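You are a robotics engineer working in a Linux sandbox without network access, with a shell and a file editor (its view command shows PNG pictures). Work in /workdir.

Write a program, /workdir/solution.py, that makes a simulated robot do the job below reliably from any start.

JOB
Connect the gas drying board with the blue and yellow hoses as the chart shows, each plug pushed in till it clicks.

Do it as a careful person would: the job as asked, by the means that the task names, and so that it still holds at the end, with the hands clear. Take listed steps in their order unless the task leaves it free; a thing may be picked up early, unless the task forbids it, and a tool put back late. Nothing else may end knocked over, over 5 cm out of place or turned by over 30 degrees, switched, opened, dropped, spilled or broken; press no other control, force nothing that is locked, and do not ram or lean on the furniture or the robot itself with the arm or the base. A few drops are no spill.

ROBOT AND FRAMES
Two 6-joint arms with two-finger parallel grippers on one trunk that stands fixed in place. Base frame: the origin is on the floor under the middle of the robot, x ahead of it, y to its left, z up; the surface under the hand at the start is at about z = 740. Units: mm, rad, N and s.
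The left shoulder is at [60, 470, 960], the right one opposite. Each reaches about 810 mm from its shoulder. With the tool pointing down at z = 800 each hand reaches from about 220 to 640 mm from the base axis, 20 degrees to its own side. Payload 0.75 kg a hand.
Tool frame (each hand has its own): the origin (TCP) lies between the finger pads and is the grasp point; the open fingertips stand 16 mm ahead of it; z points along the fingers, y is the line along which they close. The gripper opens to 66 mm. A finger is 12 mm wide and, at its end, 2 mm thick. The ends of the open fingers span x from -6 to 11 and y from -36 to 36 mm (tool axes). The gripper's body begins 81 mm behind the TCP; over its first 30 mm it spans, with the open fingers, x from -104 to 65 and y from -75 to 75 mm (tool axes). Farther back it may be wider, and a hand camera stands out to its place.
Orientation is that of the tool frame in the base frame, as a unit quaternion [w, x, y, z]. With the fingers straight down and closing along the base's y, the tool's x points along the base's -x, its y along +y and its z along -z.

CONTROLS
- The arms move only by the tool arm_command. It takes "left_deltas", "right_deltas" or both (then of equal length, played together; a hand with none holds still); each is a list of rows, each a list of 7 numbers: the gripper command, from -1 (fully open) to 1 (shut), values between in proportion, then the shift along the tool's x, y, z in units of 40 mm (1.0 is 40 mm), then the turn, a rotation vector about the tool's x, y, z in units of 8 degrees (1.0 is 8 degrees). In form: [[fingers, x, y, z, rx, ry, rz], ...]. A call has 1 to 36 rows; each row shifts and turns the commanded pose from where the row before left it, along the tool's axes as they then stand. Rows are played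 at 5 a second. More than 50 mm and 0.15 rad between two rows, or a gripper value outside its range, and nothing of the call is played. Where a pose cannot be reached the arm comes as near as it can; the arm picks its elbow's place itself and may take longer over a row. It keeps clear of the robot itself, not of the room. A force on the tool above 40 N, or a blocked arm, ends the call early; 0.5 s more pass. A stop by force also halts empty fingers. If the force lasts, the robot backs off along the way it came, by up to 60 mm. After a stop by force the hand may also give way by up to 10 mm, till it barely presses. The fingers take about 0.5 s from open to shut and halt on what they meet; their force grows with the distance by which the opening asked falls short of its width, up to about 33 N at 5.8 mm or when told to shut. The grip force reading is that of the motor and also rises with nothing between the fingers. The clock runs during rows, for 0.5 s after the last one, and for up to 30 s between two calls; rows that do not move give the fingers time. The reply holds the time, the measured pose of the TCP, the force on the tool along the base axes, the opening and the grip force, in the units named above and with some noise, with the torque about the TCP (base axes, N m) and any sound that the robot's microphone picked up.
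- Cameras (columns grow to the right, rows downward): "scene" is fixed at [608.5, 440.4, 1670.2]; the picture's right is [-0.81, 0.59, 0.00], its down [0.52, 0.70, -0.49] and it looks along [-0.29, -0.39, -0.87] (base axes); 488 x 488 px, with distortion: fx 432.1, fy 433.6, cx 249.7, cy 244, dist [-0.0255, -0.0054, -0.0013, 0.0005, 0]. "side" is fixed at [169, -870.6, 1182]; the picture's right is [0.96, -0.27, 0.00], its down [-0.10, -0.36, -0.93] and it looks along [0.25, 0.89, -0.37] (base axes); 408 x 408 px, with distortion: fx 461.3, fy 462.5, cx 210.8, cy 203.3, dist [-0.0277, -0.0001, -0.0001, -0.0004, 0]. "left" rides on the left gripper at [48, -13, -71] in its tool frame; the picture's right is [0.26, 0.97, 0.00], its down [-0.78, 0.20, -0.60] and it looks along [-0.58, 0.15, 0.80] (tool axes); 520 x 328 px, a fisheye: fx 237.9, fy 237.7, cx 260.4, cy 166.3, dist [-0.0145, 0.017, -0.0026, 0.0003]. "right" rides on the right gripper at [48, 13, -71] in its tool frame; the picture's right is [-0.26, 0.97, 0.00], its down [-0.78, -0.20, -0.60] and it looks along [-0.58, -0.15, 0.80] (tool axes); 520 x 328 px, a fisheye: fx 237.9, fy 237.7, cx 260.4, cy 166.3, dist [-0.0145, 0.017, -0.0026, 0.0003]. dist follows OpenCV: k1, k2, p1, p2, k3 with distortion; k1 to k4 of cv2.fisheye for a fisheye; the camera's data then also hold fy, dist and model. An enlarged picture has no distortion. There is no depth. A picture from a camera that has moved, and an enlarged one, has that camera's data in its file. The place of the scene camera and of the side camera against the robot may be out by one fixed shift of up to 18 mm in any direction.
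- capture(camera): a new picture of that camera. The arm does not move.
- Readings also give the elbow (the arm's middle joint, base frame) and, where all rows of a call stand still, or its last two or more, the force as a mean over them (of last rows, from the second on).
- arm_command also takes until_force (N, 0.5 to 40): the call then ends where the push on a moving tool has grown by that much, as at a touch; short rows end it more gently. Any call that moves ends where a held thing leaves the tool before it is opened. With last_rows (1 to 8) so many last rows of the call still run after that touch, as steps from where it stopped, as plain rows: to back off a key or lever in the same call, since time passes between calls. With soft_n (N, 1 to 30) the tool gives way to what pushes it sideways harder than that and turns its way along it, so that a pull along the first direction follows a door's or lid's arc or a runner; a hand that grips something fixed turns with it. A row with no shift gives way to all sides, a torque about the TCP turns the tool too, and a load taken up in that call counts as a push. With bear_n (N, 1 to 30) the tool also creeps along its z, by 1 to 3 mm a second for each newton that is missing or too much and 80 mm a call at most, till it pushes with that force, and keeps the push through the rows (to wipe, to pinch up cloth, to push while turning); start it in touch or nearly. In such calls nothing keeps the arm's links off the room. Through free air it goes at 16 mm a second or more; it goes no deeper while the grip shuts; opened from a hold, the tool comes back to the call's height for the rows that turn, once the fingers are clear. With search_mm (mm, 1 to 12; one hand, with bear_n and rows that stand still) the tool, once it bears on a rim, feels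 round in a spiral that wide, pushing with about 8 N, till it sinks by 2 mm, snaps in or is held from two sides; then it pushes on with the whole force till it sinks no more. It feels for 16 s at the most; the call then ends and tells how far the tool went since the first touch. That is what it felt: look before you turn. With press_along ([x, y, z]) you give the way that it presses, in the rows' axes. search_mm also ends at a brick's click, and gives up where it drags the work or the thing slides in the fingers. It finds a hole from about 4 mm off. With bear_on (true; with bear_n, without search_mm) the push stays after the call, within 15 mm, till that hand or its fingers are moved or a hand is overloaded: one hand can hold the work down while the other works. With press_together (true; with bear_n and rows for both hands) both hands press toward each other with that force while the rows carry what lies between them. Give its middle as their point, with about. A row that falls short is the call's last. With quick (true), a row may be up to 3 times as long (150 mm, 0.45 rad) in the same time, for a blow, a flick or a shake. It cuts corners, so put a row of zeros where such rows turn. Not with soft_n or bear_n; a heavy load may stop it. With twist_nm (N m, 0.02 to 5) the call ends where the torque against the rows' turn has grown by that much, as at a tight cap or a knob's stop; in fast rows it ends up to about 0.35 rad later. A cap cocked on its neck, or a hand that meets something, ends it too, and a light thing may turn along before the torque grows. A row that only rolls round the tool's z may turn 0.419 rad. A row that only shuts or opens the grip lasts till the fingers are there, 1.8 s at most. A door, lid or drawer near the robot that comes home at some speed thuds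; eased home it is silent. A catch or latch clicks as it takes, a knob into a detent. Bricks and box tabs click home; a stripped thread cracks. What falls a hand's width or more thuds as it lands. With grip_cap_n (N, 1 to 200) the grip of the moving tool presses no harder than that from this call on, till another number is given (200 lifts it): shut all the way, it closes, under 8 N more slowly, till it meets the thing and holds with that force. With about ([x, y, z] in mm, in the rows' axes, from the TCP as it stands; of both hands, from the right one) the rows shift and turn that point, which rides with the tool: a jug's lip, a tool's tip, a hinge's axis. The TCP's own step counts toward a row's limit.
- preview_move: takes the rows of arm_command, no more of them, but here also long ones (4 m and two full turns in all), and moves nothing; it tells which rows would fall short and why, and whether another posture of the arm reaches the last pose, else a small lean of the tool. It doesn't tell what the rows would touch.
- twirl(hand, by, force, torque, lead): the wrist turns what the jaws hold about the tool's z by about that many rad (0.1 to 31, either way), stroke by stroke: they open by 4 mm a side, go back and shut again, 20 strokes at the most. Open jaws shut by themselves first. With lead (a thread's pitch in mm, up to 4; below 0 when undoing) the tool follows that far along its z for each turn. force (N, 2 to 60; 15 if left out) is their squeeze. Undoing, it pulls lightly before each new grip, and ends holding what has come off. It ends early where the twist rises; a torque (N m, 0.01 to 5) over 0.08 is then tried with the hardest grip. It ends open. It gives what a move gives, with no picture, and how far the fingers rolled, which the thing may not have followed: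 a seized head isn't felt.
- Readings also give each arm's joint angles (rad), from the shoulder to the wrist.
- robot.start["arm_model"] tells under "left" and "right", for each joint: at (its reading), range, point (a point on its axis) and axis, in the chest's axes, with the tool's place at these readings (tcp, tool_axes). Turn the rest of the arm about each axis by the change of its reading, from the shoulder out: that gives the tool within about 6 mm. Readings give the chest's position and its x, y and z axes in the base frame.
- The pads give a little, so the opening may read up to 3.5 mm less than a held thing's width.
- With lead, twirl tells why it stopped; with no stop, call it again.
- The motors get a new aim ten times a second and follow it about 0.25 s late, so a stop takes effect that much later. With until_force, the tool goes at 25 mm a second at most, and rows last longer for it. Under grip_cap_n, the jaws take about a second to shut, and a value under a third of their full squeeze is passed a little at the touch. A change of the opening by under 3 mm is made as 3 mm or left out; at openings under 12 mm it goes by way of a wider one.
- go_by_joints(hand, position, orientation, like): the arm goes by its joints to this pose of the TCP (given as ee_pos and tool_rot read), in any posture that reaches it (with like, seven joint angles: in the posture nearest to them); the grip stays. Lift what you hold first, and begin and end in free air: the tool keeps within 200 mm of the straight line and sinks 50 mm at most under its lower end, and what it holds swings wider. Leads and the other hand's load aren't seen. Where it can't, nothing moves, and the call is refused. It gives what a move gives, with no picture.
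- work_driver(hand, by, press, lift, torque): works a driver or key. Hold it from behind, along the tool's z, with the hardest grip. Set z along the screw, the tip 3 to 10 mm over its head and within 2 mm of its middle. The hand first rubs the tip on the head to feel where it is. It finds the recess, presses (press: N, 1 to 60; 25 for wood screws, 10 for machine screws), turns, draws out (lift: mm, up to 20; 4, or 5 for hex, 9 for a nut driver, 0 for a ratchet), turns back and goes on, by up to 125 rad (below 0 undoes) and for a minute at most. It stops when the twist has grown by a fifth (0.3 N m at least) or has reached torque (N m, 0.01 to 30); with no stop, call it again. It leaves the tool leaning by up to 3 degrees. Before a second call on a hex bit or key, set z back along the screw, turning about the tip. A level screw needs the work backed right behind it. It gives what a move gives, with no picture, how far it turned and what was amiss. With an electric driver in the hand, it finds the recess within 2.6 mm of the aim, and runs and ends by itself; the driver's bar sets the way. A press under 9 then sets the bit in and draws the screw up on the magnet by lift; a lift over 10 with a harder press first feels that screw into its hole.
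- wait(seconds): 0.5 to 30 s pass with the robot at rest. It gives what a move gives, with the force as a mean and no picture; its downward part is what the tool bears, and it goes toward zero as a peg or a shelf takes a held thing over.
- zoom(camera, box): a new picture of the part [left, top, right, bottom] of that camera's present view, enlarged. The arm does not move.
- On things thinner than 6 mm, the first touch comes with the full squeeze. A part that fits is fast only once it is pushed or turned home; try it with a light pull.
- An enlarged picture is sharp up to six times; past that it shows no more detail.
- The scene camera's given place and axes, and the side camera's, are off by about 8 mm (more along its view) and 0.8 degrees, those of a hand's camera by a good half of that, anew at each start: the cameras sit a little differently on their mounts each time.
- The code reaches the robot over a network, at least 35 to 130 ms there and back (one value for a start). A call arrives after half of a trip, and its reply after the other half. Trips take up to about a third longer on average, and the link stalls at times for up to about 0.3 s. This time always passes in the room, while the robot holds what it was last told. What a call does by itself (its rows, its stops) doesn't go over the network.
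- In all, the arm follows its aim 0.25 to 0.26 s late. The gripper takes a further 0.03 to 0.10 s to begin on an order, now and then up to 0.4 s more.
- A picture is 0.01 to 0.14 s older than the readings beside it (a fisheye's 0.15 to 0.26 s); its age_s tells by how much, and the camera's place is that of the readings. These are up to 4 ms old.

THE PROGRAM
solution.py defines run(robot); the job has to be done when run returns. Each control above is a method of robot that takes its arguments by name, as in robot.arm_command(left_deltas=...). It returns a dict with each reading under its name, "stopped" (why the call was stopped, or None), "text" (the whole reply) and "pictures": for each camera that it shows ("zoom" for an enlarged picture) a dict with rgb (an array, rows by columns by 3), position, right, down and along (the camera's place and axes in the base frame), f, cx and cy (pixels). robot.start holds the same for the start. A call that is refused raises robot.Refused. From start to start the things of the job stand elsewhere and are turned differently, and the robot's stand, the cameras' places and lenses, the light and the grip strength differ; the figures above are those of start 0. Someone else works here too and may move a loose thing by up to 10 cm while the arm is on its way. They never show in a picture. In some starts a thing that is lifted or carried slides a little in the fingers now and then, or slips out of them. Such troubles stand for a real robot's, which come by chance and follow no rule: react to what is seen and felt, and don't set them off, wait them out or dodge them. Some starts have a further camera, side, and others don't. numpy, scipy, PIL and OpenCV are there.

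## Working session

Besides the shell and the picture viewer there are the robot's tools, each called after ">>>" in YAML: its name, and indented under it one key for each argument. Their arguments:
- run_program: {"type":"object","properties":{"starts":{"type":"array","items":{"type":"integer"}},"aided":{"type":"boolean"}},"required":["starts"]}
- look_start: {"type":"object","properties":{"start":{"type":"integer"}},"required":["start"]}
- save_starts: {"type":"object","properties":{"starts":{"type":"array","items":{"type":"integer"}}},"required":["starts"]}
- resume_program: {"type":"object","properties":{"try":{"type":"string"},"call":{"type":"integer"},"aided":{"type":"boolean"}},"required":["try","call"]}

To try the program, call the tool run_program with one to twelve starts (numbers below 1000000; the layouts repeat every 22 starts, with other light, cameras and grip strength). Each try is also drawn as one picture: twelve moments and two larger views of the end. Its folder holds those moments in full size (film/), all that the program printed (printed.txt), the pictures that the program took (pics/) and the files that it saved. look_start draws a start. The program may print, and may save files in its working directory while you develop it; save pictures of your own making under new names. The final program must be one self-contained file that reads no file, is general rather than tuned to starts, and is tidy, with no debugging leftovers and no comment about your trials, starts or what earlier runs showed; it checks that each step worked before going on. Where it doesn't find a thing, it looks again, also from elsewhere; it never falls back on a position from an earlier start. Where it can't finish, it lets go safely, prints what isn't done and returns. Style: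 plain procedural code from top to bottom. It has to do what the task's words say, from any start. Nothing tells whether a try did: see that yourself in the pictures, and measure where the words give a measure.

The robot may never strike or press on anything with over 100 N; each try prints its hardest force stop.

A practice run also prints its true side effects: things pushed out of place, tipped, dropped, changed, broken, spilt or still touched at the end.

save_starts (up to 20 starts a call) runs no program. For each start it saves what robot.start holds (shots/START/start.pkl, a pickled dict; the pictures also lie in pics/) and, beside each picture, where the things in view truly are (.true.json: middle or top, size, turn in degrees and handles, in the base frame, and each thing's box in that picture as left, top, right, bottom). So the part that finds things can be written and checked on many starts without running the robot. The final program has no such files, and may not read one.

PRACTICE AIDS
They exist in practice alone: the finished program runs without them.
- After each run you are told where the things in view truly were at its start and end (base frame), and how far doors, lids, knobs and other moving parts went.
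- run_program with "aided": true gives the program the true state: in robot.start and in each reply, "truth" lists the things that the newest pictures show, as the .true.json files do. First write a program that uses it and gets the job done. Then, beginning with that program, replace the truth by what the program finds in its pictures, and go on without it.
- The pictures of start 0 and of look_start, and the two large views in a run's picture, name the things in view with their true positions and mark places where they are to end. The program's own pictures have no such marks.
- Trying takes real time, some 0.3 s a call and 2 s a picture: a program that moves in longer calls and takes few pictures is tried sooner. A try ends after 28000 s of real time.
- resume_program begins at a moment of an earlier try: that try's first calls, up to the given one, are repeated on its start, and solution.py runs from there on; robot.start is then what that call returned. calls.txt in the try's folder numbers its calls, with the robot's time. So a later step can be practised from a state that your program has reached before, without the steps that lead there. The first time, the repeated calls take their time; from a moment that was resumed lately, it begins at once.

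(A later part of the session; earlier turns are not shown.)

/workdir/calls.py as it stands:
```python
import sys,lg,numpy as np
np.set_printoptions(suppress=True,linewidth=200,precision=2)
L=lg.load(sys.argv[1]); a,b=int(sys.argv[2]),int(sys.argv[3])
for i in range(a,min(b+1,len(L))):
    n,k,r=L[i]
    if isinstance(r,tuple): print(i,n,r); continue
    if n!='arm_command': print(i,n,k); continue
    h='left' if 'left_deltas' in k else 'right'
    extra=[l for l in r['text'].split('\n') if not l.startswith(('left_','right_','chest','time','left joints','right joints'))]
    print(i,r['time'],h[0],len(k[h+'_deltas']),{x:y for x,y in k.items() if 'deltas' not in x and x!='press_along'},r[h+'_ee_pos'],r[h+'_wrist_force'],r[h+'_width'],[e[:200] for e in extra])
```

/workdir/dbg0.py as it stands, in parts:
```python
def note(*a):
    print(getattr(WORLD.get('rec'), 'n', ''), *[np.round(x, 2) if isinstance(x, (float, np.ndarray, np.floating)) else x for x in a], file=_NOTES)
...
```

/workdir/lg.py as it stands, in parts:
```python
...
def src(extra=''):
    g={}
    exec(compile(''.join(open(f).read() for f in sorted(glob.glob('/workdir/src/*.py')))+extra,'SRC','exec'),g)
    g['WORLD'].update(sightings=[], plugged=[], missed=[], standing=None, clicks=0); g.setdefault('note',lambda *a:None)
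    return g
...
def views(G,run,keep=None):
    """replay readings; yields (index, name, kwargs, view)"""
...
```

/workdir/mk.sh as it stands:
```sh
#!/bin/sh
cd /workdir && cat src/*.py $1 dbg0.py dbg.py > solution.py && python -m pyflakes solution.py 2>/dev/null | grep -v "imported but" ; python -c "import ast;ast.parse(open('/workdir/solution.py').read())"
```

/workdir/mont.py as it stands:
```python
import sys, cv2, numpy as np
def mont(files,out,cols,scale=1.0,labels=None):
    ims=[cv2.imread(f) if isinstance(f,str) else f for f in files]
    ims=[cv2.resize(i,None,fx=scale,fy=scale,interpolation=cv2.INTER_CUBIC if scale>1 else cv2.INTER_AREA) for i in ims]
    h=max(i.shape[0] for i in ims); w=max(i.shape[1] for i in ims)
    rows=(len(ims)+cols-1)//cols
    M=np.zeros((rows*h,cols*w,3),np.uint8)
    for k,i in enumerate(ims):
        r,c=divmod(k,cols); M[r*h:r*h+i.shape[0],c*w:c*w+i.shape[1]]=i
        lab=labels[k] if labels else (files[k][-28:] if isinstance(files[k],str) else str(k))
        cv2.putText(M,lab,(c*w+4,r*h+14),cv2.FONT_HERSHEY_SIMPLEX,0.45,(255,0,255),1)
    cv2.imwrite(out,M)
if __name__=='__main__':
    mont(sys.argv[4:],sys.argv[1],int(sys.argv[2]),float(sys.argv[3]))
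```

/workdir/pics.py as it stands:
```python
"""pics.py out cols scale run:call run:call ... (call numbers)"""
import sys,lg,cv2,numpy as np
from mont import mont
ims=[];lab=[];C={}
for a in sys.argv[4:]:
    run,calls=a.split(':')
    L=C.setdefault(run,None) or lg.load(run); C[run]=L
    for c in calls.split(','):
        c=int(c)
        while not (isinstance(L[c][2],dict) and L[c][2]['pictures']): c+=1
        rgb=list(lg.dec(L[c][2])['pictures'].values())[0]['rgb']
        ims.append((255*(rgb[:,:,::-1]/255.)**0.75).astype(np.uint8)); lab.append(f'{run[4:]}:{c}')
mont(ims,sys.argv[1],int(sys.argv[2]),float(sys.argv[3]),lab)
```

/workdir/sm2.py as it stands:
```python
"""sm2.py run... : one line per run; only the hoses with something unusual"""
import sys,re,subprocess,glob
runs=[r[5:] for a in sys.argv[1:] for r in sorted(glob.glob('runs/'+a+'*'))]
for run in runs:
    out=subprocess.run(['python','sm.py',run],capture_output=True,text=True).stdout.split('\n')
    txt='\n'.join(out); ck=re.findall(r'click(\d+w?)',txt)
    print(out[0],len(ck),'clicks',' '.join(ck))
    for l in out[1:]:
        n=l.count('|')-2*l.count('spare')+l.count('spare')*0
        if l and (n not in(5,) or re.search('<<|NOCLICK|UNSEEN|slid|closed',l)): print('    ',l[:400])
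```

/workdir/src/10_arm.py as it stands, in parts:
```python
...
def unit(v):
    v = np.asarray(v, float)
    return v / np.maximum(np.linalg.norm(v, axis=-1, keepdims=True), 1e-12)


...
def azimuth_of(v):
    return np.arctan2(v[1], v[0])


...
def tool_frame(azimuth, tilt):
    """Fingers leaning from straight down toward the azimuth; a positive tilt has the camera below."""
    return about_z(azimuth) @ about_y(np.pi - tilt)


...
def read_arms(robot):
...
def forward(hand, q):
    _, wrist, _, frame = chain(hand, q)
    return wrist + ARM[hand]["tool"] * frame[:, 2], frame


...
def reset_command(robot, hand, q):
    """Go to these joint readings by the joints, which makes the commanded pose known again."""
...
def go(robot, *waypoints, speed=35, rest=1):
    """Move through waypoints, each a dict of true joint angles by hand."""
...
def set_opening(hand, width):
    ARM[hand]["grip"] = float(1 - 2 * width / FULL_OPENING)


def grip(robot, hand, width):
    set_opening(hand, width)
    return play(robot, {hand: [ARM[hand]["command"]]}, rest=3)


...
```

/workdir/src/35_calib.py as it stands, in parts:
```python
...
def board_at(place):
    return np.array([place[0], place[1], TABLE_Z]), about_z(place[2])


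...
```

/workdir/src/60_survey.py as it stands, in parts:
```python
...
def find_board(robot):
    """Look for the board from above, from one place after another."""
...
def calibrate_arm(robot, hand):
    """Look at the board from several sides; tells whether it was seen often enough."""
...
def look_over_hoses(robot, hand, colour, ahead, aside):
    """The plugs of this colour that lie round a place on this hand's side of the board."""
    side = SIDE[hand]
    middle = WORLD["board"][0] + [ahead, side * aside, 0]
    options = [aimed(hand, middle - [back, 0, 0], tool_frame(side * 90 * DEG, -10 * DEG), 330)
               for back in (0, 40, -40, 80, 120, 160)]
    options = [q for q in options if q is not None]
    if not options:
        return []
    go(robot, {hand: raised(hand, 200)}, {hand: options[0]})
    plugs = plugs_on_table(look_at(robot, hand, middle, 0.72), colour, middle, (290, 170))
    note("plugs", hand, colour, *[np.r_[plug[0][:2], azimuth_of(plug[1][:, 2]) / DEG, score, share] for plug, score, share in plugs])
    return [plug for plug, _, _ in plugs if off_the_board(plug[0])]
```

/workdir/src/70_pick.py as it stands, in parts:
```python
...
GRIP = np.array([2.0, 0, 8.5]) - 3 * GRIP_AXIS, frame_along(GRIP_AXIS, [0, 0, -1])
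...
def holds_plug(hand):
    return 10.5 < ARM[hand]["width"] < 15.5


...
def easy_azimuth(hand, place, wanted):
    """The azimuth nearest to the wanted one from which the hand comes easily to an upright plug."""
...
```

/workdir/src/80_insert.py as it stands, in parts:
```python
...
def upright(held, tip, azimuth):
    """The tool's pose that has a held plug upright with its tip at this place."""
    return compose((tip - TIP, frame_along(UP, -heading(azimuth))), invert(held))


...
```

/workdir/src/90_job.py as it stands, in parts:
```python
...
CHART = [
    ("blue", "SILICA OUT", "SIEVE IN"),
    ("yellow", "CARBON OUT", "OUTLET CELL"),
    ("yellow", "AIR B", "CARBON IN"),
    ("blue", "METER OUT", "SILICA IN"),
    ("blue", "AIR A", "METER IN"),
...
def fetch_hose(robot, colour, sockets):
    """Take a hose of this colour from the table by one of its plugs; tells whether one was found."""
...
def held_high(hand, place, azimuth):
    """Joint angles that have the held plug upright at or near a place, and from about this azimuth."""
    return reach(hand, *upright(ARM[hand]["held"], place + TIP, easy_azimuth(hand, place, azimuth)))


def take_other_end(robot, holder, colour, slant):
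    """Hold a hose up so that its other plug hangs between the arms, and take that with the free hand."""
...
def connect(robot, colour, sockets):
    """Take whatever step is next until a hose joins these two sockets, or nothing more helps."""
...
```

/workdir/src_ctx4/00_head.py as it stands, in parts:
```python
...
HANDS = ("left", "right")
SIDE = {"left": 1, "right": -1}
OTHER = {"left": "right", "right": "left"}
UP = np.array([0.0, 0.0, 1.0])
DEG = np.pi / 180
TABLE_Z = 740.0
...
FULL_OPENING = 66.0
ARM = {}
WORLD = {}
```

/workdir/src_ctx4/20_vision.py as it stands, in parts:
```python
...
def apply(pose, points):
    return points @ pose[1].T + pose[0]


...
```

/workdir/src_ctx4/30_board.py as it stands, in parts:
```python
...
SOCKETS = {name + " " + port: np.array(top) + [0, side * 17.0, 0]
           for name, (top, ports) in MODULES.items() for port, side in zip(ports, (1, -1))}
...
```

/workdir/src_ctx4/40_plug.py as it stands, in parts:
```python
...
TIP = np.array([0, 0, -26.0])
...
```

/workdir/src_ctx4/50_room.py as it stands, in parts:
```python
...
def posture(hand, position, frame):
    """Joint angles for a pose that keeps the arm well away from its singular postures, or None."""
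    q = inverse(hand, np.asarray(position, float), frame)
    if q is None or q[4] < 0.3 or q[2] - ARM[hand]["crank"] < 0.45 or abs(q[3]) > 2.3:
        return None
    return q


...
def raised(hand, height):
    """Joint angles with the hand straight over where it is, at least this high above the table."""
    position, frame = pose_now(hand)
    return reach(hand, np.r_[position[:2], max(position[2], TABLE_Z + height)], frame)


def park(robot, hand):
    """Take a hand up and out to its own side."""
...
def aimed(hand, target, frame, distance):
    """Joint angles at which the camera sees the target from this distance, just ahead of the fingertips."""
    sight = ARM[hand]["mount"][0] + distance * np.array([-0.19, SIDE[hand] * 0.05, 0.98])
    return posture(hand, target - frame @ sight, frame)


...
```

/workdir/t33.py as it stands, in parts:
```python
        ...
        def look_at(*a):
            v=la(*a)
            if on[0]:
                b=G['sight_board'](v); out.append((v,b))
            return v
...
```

```bash
cd /workdir && awk '$1>=356 && $1<=384' runs/029_start49/notes.txt | cut -c1-250; python calls.py 029_start49 364 372 | cut -c1-300; python pics.py v/a.png 3 0.8 029_start49:358,362,368,371,373,382; python calls.py 029_start65 366 387 | cut -c1-120
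```

```text
356 ===== blue ['SIEVE OUT', 'FILTER IN']
356 ----- ['SIEVE OUT', 'FILTER IN'] []
358 plugs right blue [ 578.41 -204.69  -80.82    1.21    0.59] [ 538.19 -209.65  -81.      1.19    0.57] [ 385.28 -216.83  -95.37    1.16    0.6 ] [ 425.29 -220.92  -95.65    1.16    0.59]
365 down [ 0.02 -0.2   2.17] [-11.58  -5.48  11.6 ]
366 closed right 12.5
368 held right 0.86 0.62 [-2.17 -0.01  0.34] [-0.01 -0.01  0.  ]
368 ----- ['SIEVE OUT', 'FILTER IN'] ['right']
369 STOPPED stopped in row 10 (right hand): the held thing left the tool; the commanded pose is now the measured one
369 ----- ['SIEVE OUT', 'FILTER IN'] []
371 plugs right blue [ 382.15 -215.75  -82.48    1.23    0.52] [ 578.45 -204.63  -79.83    1.19    0.58] [ 538.13 -209.61  -81.37    1.18    0.58] [ 431.5  -216.09  -86.16    1.14    0.52]
379 down [ 0.26 -0.48  2.45] [-9.72 -5.54  9.66]
380 closed right 12.5
382 held right 0.83 0.59 [-2.31  0.02 -0.25] [-0.01 -0.01  0.  ]
382 ----- ['SIEVE OUT', 'FILTER IN'] ['right']
364 684.2 r 2 {} [422.3, -232.9, 759.7] [-8.6, -3.1, 4.4] 22.4 []
365 686.4 r 8 {} [421.9, -233.5, 751.3] [-11.8, -6.1, 12.1] 21.4 []
366 688.0 r 4 {} [423.8, -233.3, 751.3] [-8.0, -5.3, 9.2] 12.5 []
367 689.6 r 5 {} [421.9, -236.1, 774.0] [7.5, 4.2, -8.2] 12.5 []
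368 zoom {'camera': 'right', 'box': [154, 23, 368, 237]}
369 693.0 r 36 {} [424.5, -249.6, 898.5] [1.9, 0.5, -0.5] 0.0 ['heard: thud', 'stopped in row 10 (right hand): the held thing left the tool; the commanded pose is now the measured one']
370 695.2 r 8 {} [514.0, -330.7, 988.0] [-14.0, -3.4, -3.8] 0.0 []
371 zoom {'camera': 'right', 'box': [92, 0, 435, 128]}
372 698.3 r 10 {} [434.2, -224.4, 817.0] [1.9, 0.0, 4.1] 32.0 []
366 capture {'camera': 'scene'}
367 662.5 l 19 {} [483.6, 487.2, 985.5] [-12.8, -1.3, -3.8] 27.4 []
368 zoom {'camera': 'left', 'box': [87, 0, 430, 119]}
369 666.8 l 18 {} [341.2, 378.6, 1042.9] [9.9, -2.9, 3.5] 27.4 []
370 671.1 r 19 {} [481.5, -216.6, 980.9] [-11.5, -6.6, -3.4] 27.4 []
371 zoom {'camera': 'right', 'box': [91, 0, 434, 119]}
372 673.7 r 9 {} [510.3, -138.8, 807.0] [-12.7, -5.7, 3.1] 32.5 []
373 zoom {'camera': 'right', 'box': [176, 39, 391, 254]}
374 676.0 r 8 {} [520.5, -137.0, 777.8] [-0.6, -0.9, 2.6] 32.5 []
375 zoom {'camera': 'right', 'box': [152, 47, 366, 261]}
376 677.6 r 5 {} [516.5, -138.2, 764.6] [-9.8, -4.7, 3.2] 22.4 []
377 678.5 r 2 {} [516.4, -138.2, 762.1] [-13.0, -5.7, 4.1] 22.4 []
378 679.5 r 2 {} [516.6, -138.1, 762.1] [-11.9, -6.4, 4.4] 22.4 []
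379 680.4 r 2 {} [516.7, -138.1, 762.1] [-11.0, -5.6, 3.6] 22.4 []
380 681.4 r 2 {} [516.8, -138.0, 762.1] [-9.7, -4.1, 4.6] 22.4 []
381 682.3 r 2 {} [516.9, -138.0, 762.1] [-9.4, -3.7, 3.9] 22.4 []
382 683.2 r 2 {} [517.1, -138.1, 762.0] [-8.8, -4.8, 4.3] 22.4 []
383 684.2 r 2 {} [517.2, -138.1, 761.9] [-6.7, -2.4, 3.9] 22.4 []
384 686.1 r 7 {} [516.5, -138.7, 755.2] [-14.4, -7.3, 9.3] 21.6 []
385 687.6 r 4 {} [517.4, -138.4, 755.3] [-10.1, -5.7, 7.0] 12.6 []
386 689.2 r 5 {} [511.9, -141.1, 767.3] [6.0, 3.7, -6.1] 12.6 []
387 zoom {'camera': 'right', 'box': [152, 38, 366, 252]}
```

```bash
cd /workdir && cat > t35.py <<'E'
import re,glob,sys,numpy as np
np.set_printoptions(suppress=True,precision=1,linewidth=220)
for run in sorted(sum([glob.glob('runs/'+a+'*') for a in sys.argv[1:]],[])):
    last={};out=[]
    for l in open(run+'/notes.txt'):
        w=l.split()
        if len(w)<2: continue
        if w[1]=='closed': last.pop(w[2],None)
        elif w[1] in('bear','sunk'): last.pop(cur,None)
        elif w[1]=='held':
            cur=w[2]; v=np.array([float(x) for x in re.findall(r'-?\d+\.?\d*',l.split(w[2],1)[1])])[2:]; v[3:]*=57.3
            if cur in last and (np.abs(v-last[cur])[:3].max()>1.2 or abs(v-last[cur])[4]>3): out.append(f'{w[0]}{cur[0]}{(v-last[cur])[[0,2,4]]}')
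            last[cur]=v
    if out: print(run[5:],*out)
E
python t35.py 025 026 027 029
```

```text
025_start7 345l[ 2.2 -0.4 -2.3] 391l[ 2.2 -0.4 -2.9] 407r[ 0.1 -0.6 -8. ] 411r[-0.3  0.4  7.4] 471r[1.5 0.2 1.1]
026_start1 61r[ 1.8 -0.2 -0.6] 221l[ 0.2 -0.2 -3.4] 269r[ 0.  -0.1 -3.4]
026_start17 80l[ 0.5 -0.8 -6.9] 541r[-0.9 -0.4 -4. ]
026_start19 479l[1.6 0.3 2.3]
026_start7 194l[0.3 0.3 4.6] 330l[2.  0.1 3.4] 483l[-5.2  0.5  4. ]
027_start44 77l[-0.9 -0.5 -3.4]
027_start53 279l[-0.5 -0.4 -6.3]
027_start59 210l[-3.4 -1.  -2.3] 506r[-0.7 -0.3 -4.6] 607r[-0.8 -0.2 -4.6]
029_start48 194l[-0.3 -0.3 -4.6] 254l[-0.2 -0.5 -4. ] 320l[-0.8 -0.2 -4. ]
029_start55 471r[-0.4 -0.2 -4.6]
029_start60 185r[-0.8 -0.4 -5.7] 206l[ 2.  -0.2  3.4]
029_start62 141r[-0.1 -0.1 -3.4]
```

View /workdir/v/a.png

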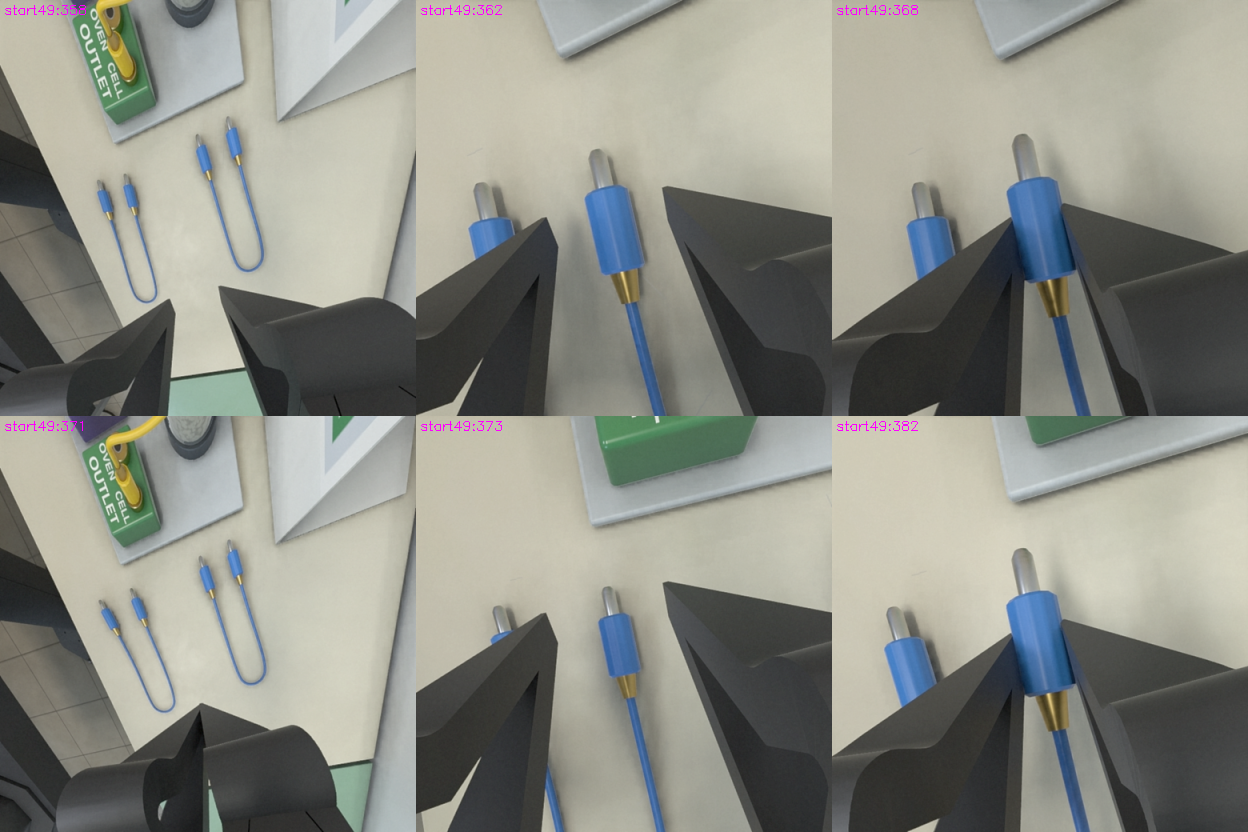

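```bash
cd /workdir && python - <<'E'
f='src/60_survey.py'; s=open(f).read()
s=s.replace('''    go(robot, {hand: raised(hand, 200)}, {hand: options[0]})
''','''    go(robot, {hand: raised(hand, 200)})
    set_opening(hand, FULL_OPENING)
    go(robot, {hand: options[0]})
''')
open(f,'w').write(s)
E
cat > e14.py <<'E'

def snap(robot,cams=('scene',)):
    for c in cams:
        if c in robot.start['pictures']: robot.capture(camera=c)
def top_look(robot):
    for hand in HANDS:
        park(robot, OTHER[hand]); set_opening(hand, FULL_OPENING)
        target = apply(WORLD["board"], np.array([10.0, SIDE[hand] * 40, 40]))
        q = aimed(hand, target, tool_frame(WORLD["place"][2] - SIDE[hand] * 20 * DEG, 25 * DEG), 330)
        go(robot, {hand: q}); look_at(robot, hand, target, 0.65); note('top', hand)
def run(robot):
    global catch
    WORLD.update(sightings=[], plugged=[], missed=[], standing=None, clicks=0)
    read_arms(robot)
    for hand in HANDS:
        reset_command(robot, hand, ARM[hand]["read"])
    find_board(robot); [calibrate_arm(robot, hand) for hand in HANDS]
    for colour, *sockets in CHART[:3]: connect(robot, colour, sockets)
    catch = lambda robot, hand, place, colour: (robot.wait(seconds=1), grip(robot, OTHER[hand], 30), robot.wait(seconds=2))
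    for colour, *sockets in [CHART[3], CHART[5], CHART[4]]:
        fetch_hose(robot, colour, sockets)
        take_other_end(robot, [h for h in HANDS if holds_plug(h)][0], colour, 45 * DEG)
        top_look(robot)
E
./mk.sh e14.py
```

```text
(no output)
```

>>> run_program:
  starts: [9,15,13]

```text
start 9: the program ran to its end; ended at 580 s after 297 calls; force stops 0; side effects: none; picture: runs/030_start9/film.png
truly, at the start (base frame, mm): blue gas hose middle [308.0, 336.0, 743.0]; blue hose plug middle [261.0, 249.0, 747.0], turned 159.0 degrees; blue hose plug middle [299.0, 238.0, 747.0], turned -8.0 degrees; blue gas hose middle [316.0, -364.0, 743.0]; blue hose plug middle [260.0, -284.0, 747.0], turned 26.0 degrees; blue hose plug middle [297.0, -268.0, 747.0], turned -160.0 degrees; blue gas hose middle [445.0, 356.0, 743.0]; blue hose plug middle [450.0, 258.0, 747.0], turned -170.0 degrees; blue hose plug middle [489.0, 268.0, 747.0], turned 19.0 degrees; blue gas hose middle [477.0, -383.0, 743.0]; blue hose plug middle [463.0, -286.0, 747.0], turned -1.0 degrees; blue hose plug middle [503.0, -289.0, 747.0], turned 173.0 degrees; blue gas hose middle [542.0, 329.0, 743.0]; blue hose plug middle [562.0, 233.0, 747.0], turned -161.0 degrees; blue hose plug middle [599.0, 248.0, 747.0], turned 28.0 degrees; yellow gas hose middle [371.0, 359.0, 755.0]
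truly, at the end (base frame, mm): blue gas hose middle [399.0, -33.0, 822.0]; blue hose plug middle [379.0, 28.0, 758.0], turned 24.0 degrees; blue hose plug middle [358.0, -9.0, 785.0], turned 72.0 degrees; blue gas hose middle [330.0, -355.0, 743.0]; blue hose plug middle [260.0, -283.0, 747.0], turned -147.0 degrees; blue hose plug middle [296.0, -266.0, 747.0], turned -145.0 degrees; blue gas hose middle [478.0, 0.0, 878.0]; blue hose plug middle [441.0, 70.0, 855.0], turned 180.0 degrees; blue hose plug middle [447.0, -95.0, 856.0], turned -16.0 degrees; blue gas hose middle [389.0, -75.0, 763.0]; blue hose plug middle [350.0, -15.0, 755.0], turned -95.0 degrees; blue hose plug middle [398.0, 15.0, 755.0], turned -172.0 degrees; blue gas hose middle [341.0, 94.0, 787.0]; blue hose plug middle [405.0, 38.0, 768.0], turned -70.0 degrees; blue hose plug middle [416.0, 76.0, 846.0], turned -144.0 degrees; yellow gas hose middle [397.0, 66.0, 908.0]

start 15: the program ran to its end; ended at 594 s after 297 calls; force stops 0; side effects: gb blue2 hose a on the floor; picture: runs/030_start15/film.png
truly, at the start (base frame, mm): blue gas hose middle [385.0, 312.0, 743.0]; blue hose plug middle [375.0, 214.0, 747.0], turned -179.0 degrees; blue hose plug middle [415.0, 218.0, 747.0], turned 11.0 degrees; blue gas hose middle [425.0, -395.0, 743.0]; blue hose plug middle [382.0, -307.0, 747.0], turned 17.0 degrees; blue hose plug middle [420.0, -297.0, 747.0], turned -169.0 degrees; blue gas hose middle [539.0, 353.0, 743.0]; blue hose plug middle [547.0, 255.0, 747.0], turned -168.0 degrees; blue hose plug middle [586.0, 266.0, 747.0], turned 21.0 degrees; blue gas hose middle [595.0, -402.0, 743.0]; blue hose plug middle [554.0, -312.0, 747.0], turned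 16.0 degrees; blue hose plug middle [593.0, -304.0, 747.0], turned -170.0 degrees; blue gas hose middle [679.0, 340.0, 743.0]; blue hose plug middle [642.0, 249.0, 747.0], turned 165.0 degrees; blue hose plug middle [681.0, 242.0, 747.0], turned -6.0 degrees; yellow gas hose middle [475.0, 315.0, 743.0]
truly, at the end (base frame, mm): blue gas hose middle [586.0, -1.0, 922.0]; blue hose plug middle [567.0, -90.0, 855.0], turned 17.0 degrees; blue hose plug middle [548.0, 74.0, 855.0], turned -166.0 degrees; blue gas hose middle [451.0, 23.0, 792.0]; blue hose plug middle [446.0, -80.0, 787.0], turned 158.0 degrees; blue hose plug middle [399.0, 30.0, 755.0], turned 98.0 degrees; blue gas hose middle [272.0, 26.0, 42.0]; blue hose plug middle [378.0, -21.0, 7.0], turned -1.0 degrees; blue hose plug middle [157.0, 121.0, 50.0], turned 43.0 degrees; blue gas hose middle [624.0, -388.0, 743.0]; blue hose plug middle [555.0, -312.0, 747.0], turned 35.0 degrees; blue hose plug middle [592.0, -302.0, 747.0], turned -145.0 degrees; blue gas hose middle [459.0, 70.0, 798.0]; blue hose plug middle [394.0, 98.0, 749.0], turned -161.0 degrees; blue hose plug middle [436.0, -22.0, 785.0], turned -41.0 degrees; yellow gas hose middle [535.0, 90.0, 874.0]

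start 13: the program ran to its end; ended at 609 s after 320 calls; force stops 0; side effects: none; picture: runs/030_start13/film.png
truly, at the start (base frame, mm): blue gas hose middle [336.0, 502.0, 743.0]; blue hose plug middle [304.0, 409.0, 747.0], turned 168.0 degrees; blue hose plug middle [344.0, 404.0, 747.0], turned -3.0 degrees; blue gas hose middle [325.0, -237.0, 743.0]; blue hose plug middle [309.0, -140.0, 747.0], turned 1.0 degrees; blue hose plug middle [349.0, -142.0, 747.0], turned 175.0 degrees; blue gas hose middle [528.0, 477.0, 743.0]; blue hose plug middle [491.0, 386.0, 747.0], turned 165.0 degrees; blue hose plug middle [531.0, 379.0, 747.0], turned -6.0 degrees; blue gas hose middle [563.0, -249.0, 743.0]; blue hose plug middle [536.0, -154.0, 747.0], turned 7.0 degrees; blue hose plug middle [576.0, -151.0, 747.0], turned -179.0 degrees; blue gas hose middle [627.0, 456.0, 743.0]; blue hose plug middle [574.0, 373.0, 747.0], turned 155.0 degrees; blue hose plug middle [612.0, 359.0, 747.0], turned -16.0 degrees; yellow gas hose middle [455.0, 465.0, 743.0]
truly, at the end (base frame, mm): blue gas hose middle [463.0, 48.0, 764.0]; blue hose plug middle [451.0, 142.0, 755.0], turned -1.0 degrees; blue hose plug middle [420.0, 78.0, 793.0], turned 138.0 degrees; blue gas hose middle [325.0, -237.0, 743.0]; blue hose plug middle [309.0, -140.0, 747.0], turned 1.0 degrees; blue hose plug middle [349.0, -142.0, 747.0], turned 175.0 degrees; blue gas hose middle [543.0, 150.0, 876.0]; blue hose plug middle [503.0, 220.0, 856.0], turned 165.0 degrees; blue hose plug middle [520.0, 55.0, 855.0], turned 5.0 degrees; blue gas hose middle [441.0, 20.0, 778.0]; blue hose plug middle [362.0, 9.0, 747.0], turned -28.0 degrees; blue hose plug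 middle [465.0, 116.0, 755.0], turned -173.0 degrees; blue gas hose middle [387.0, 178.0, 782.0]; blue hose plug middle [289.0, 208.0, 747.0], turned -168.0 degrees; blue hose plug middle [456.0, 73.0, 763.0], turned -97.0 degrees; yellow gas hose middle [470.0, 169.0, 854.0]
```

```bash
cd /workdir && A=""; for s in 9 15 13; do A="$A 030_start$s:$(grep 'top left' runs/030_start$s/notes.txt | cut -d' ' -f1 | paste -sd,)"; done; echo $A; python pics.py v/a.png 3 0.9 $A
```

```text
030_start9:242,269,294 030_start15:239,265,294 030_start13:268,292,317
```

View /workdir/v/a.png

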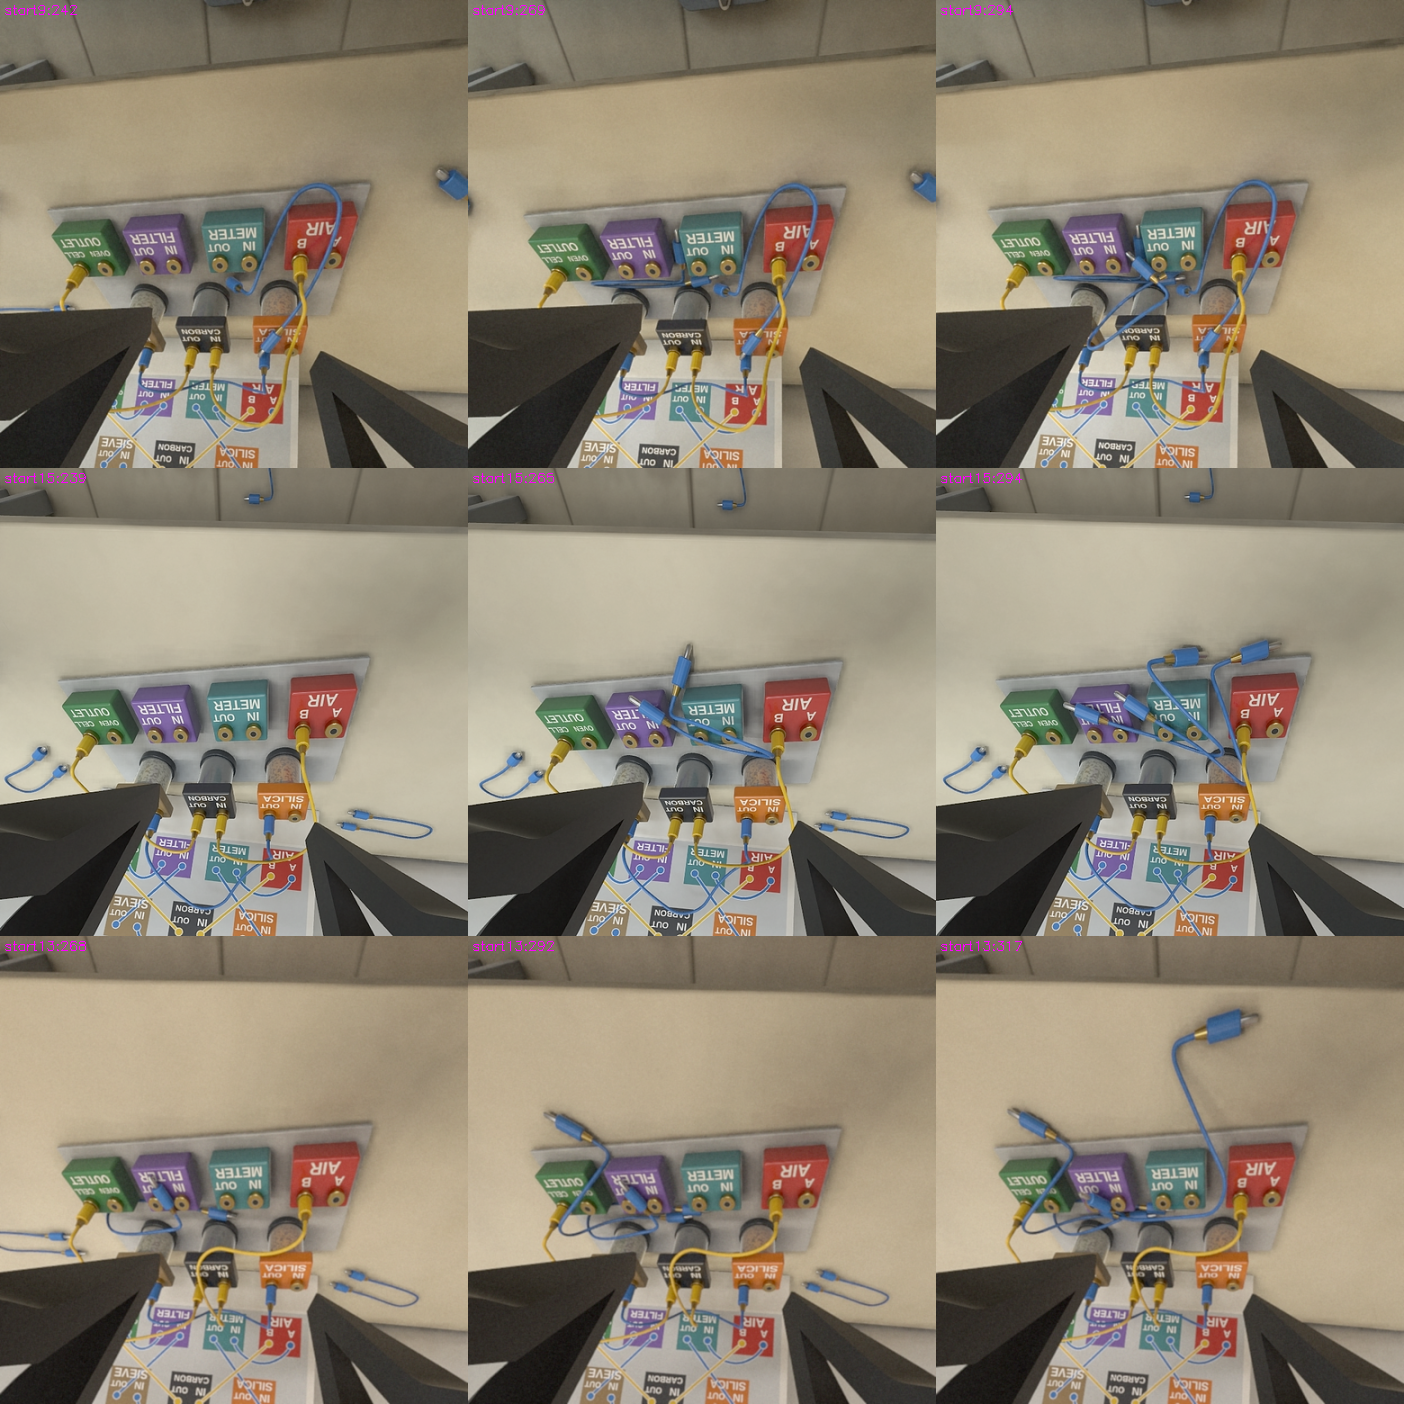

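```bash
cd /workdir && cat > t36.py <<'E'
import lg,numpy as np,pickle
np.set_printoptions(suppress=True,precision=2,linewidth=200)
G=lg.src(); V=lg.views(G,'026_start1',keep=[]); globals().update({k:v for k,v in G.items() if not k.startswith('__')})
for bx,by in ((350,0),(420,0),(475,-20),(475,40),(465,93),(440,145),(390,148)):
    WORLD['place']=np.array([bx,by,0.]); WORLD['board']=board_at(WORLD['place']); WORLD['plugged']=list(SOCKETS)
    for holder in HANDS:
      o=[]
      for xmax in (400,460):
        ARM[holder]['held']=GRIP; c=OTHER[holder]
        middle=np.array([np.clip(bx-20,340,xmax),by/2+SIDE[holder]*20,TABLE_Z+485])
        q=held_high(holder,middle,-SIDE[holder]*45*DEG); p,f=forward(holder,q)
        place=p+45*unit(f[:,2]*[1,1,0])-240*UP
        az=easy_azimuth(c,place,-SIDE[c]*30*DEG)
        qs=[posture(c,*upright(GRIP,place+TIP+d,az)) for d in (np.zeros(3),[30,0,0],[0,-SIDE[c]*40,0],[25,-SIDE[c]*30,-15])]
        o.append(f'miss{np.linalg.norm(apply((p,f),GRIP[0])-middle):.0f} haz{azimuth_of(f[:,2])/DEG:.0f} q5 {q[4]:.2f} hang{place[:2].round()} az{az/DEG:.0f} '+' '.join('--' if k is None else f'{k[2]-ARM[c]["crank"]:.2f}/{k[4]:.2f}' for k in qs))
      print(bx,by,holder[0],' || '.join(o))
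E
python t36.py
```

```text
350 0 l miss0 haz-45 q5 0.98 hang[368.  -8.] az25 1.47/0.70 1.42/0.66 1.29/0.76 1.32/0.69 || miss0 haz-45 q5 0.98 hang[368.  -8.] az25 1.47/0.70 1.42/0.66 1.29/0.76 1.32/0.69
350 0 r miss0 haz45 q5 0.98 hang[368.   8.] az-25 1.47/0.70 1.42/0.66 1.29/0.76 1.32/0.69 || miss0 haz45 q5 0.98 hang[368.   8.] az-25 1.47/0.70 1.42/0.66 1.29/0.76 1.32/0.69
420 0 l miss0 haz-45 q5 0.99 hang[428.  -8.] az20 1.30/0.72 1.23/0.69 1.10/0.79 1.12/0.73 || miss0 haz-45 q5 0.99 hang[428.  -8.] az20 1.30/0.72 1.23/0.69 1.10/0.79 1.12/0.73
420 0 r miss0 haz45 q5 0.99 hang[428.   8.] az-20 1.30/0.72 1.23/0.69 1.10/0.79 1.12/0.73 || miss0 haz45 q5 0.99 hang[428.   8.] az-20 1.30/0.72 1.23/0.69 1.10/0.79 1.12/0.73
475 -20 l miss0 haz-45 q5 1.01 hang[428. -18.] az20 1.35/0.70 1.27/0.67 1.16/0.77 1.17/0.71 || miss0 haz-45 q5 1.08 hang[483. -18.] az20 1.20/0.65 1.10/0.64 1.00/0.74 0.99/0.68
475 -20 r miss0 haz45 q5 0.97 hang[428.  -2.] az-25 1.31/0.64 1.23/0.61 1.11/0.71 1.12/0.65 || miss0 haz45 q5 1.03 hang[483.  -2.] az-20 1.10/0.69 1.00/0.68 0.88/0.79 0.87/0.73
475 40 l miss0 haz-45 q5 0.96 hang[428.  12.] az25 1.26/0.65 1.18/0.63 1.05/0.73 1.07/0.67 || miss0 haz-45 q5 1.01 hang[483.  12.] az20 1.05/0.71 0.94/0.71 0.81/0.81 0.81/0.76
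475 40 r miss0 haz45 q5 1.03 hang[428.  28.] az-20 1.39/0.68 1.32/0.65 1.21/0.75 1.22/0.69 || miss10 haz45 q5 1.07 hang[476.  20.] az-20 1.23/0.65 1.13/0.64 1.03/0.73 1.03/0.68
465 93 l miss0 haz-45 q5 0.93 hang[428.  39.] az25 1.13/0.70 1.04/0.69 0.89/0.79 0.91/0.73 || miss0 haz-45 q5 0.96 hang[473.  39.] az25 1.00/0.68 0.88/0.68 0.73/0.79 0.74/0.73
465 93 r miss0 haz45 q5 1.10 hang[428.  54.] az-20 1.50/0.64 1.43/0.61 1.33/0.71 1.34/0.64 || miss20 haz45 q5 1.10 hang[460.  38.] az-20 1.35/0.63 1.27/0.61 1.17/0.71 1.17/0.64
440 145 l miss0 haz-45 q5 0.91 hang[428.  65.] az30 1.04/0.66 0.95/0.65 0.78/0.76 0.80/0.70 || miss0 haz-45 q5 0.92 hang[448.  65.] az30 0.98/0.65 0.88/0.65 0.70/0.77 0.72/0.71
440 145 r miss20 haz45 q5 1.11 hang[417.  63.] az-20 1.56/0.64 1.49/0.60 1.40/0.71 1.41/0.64 || miss30 haz45 q5 1.11 hang[431.  55.] az-20 1.50/0.64 1.42/0.60 1.33/0.70 1.34/0.64
390 148 l miss0 haz-45 q5 0.91 hang[398.  66.] az30 1.11/0.69 1.03/0.67 0.86/0.78 0.89/0.71 || miss0 haz-45 q5 0.91 hang[398.  66.] az30 1.11/0.69 1.03/0.67 0.86/0.78 0.89/0.71
390 148 r miss0 haz50 q5 1.12 hang[395.  84.] az-20 1.68/0.65 1.62/0.60 1.53/0.70 1.54/0.63 || miss0 haz50 q5 1.12 hang[395.  84.] az-20 1.68/0.65 1.62/0.60 1.53/0.70 1.54/0.63
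```

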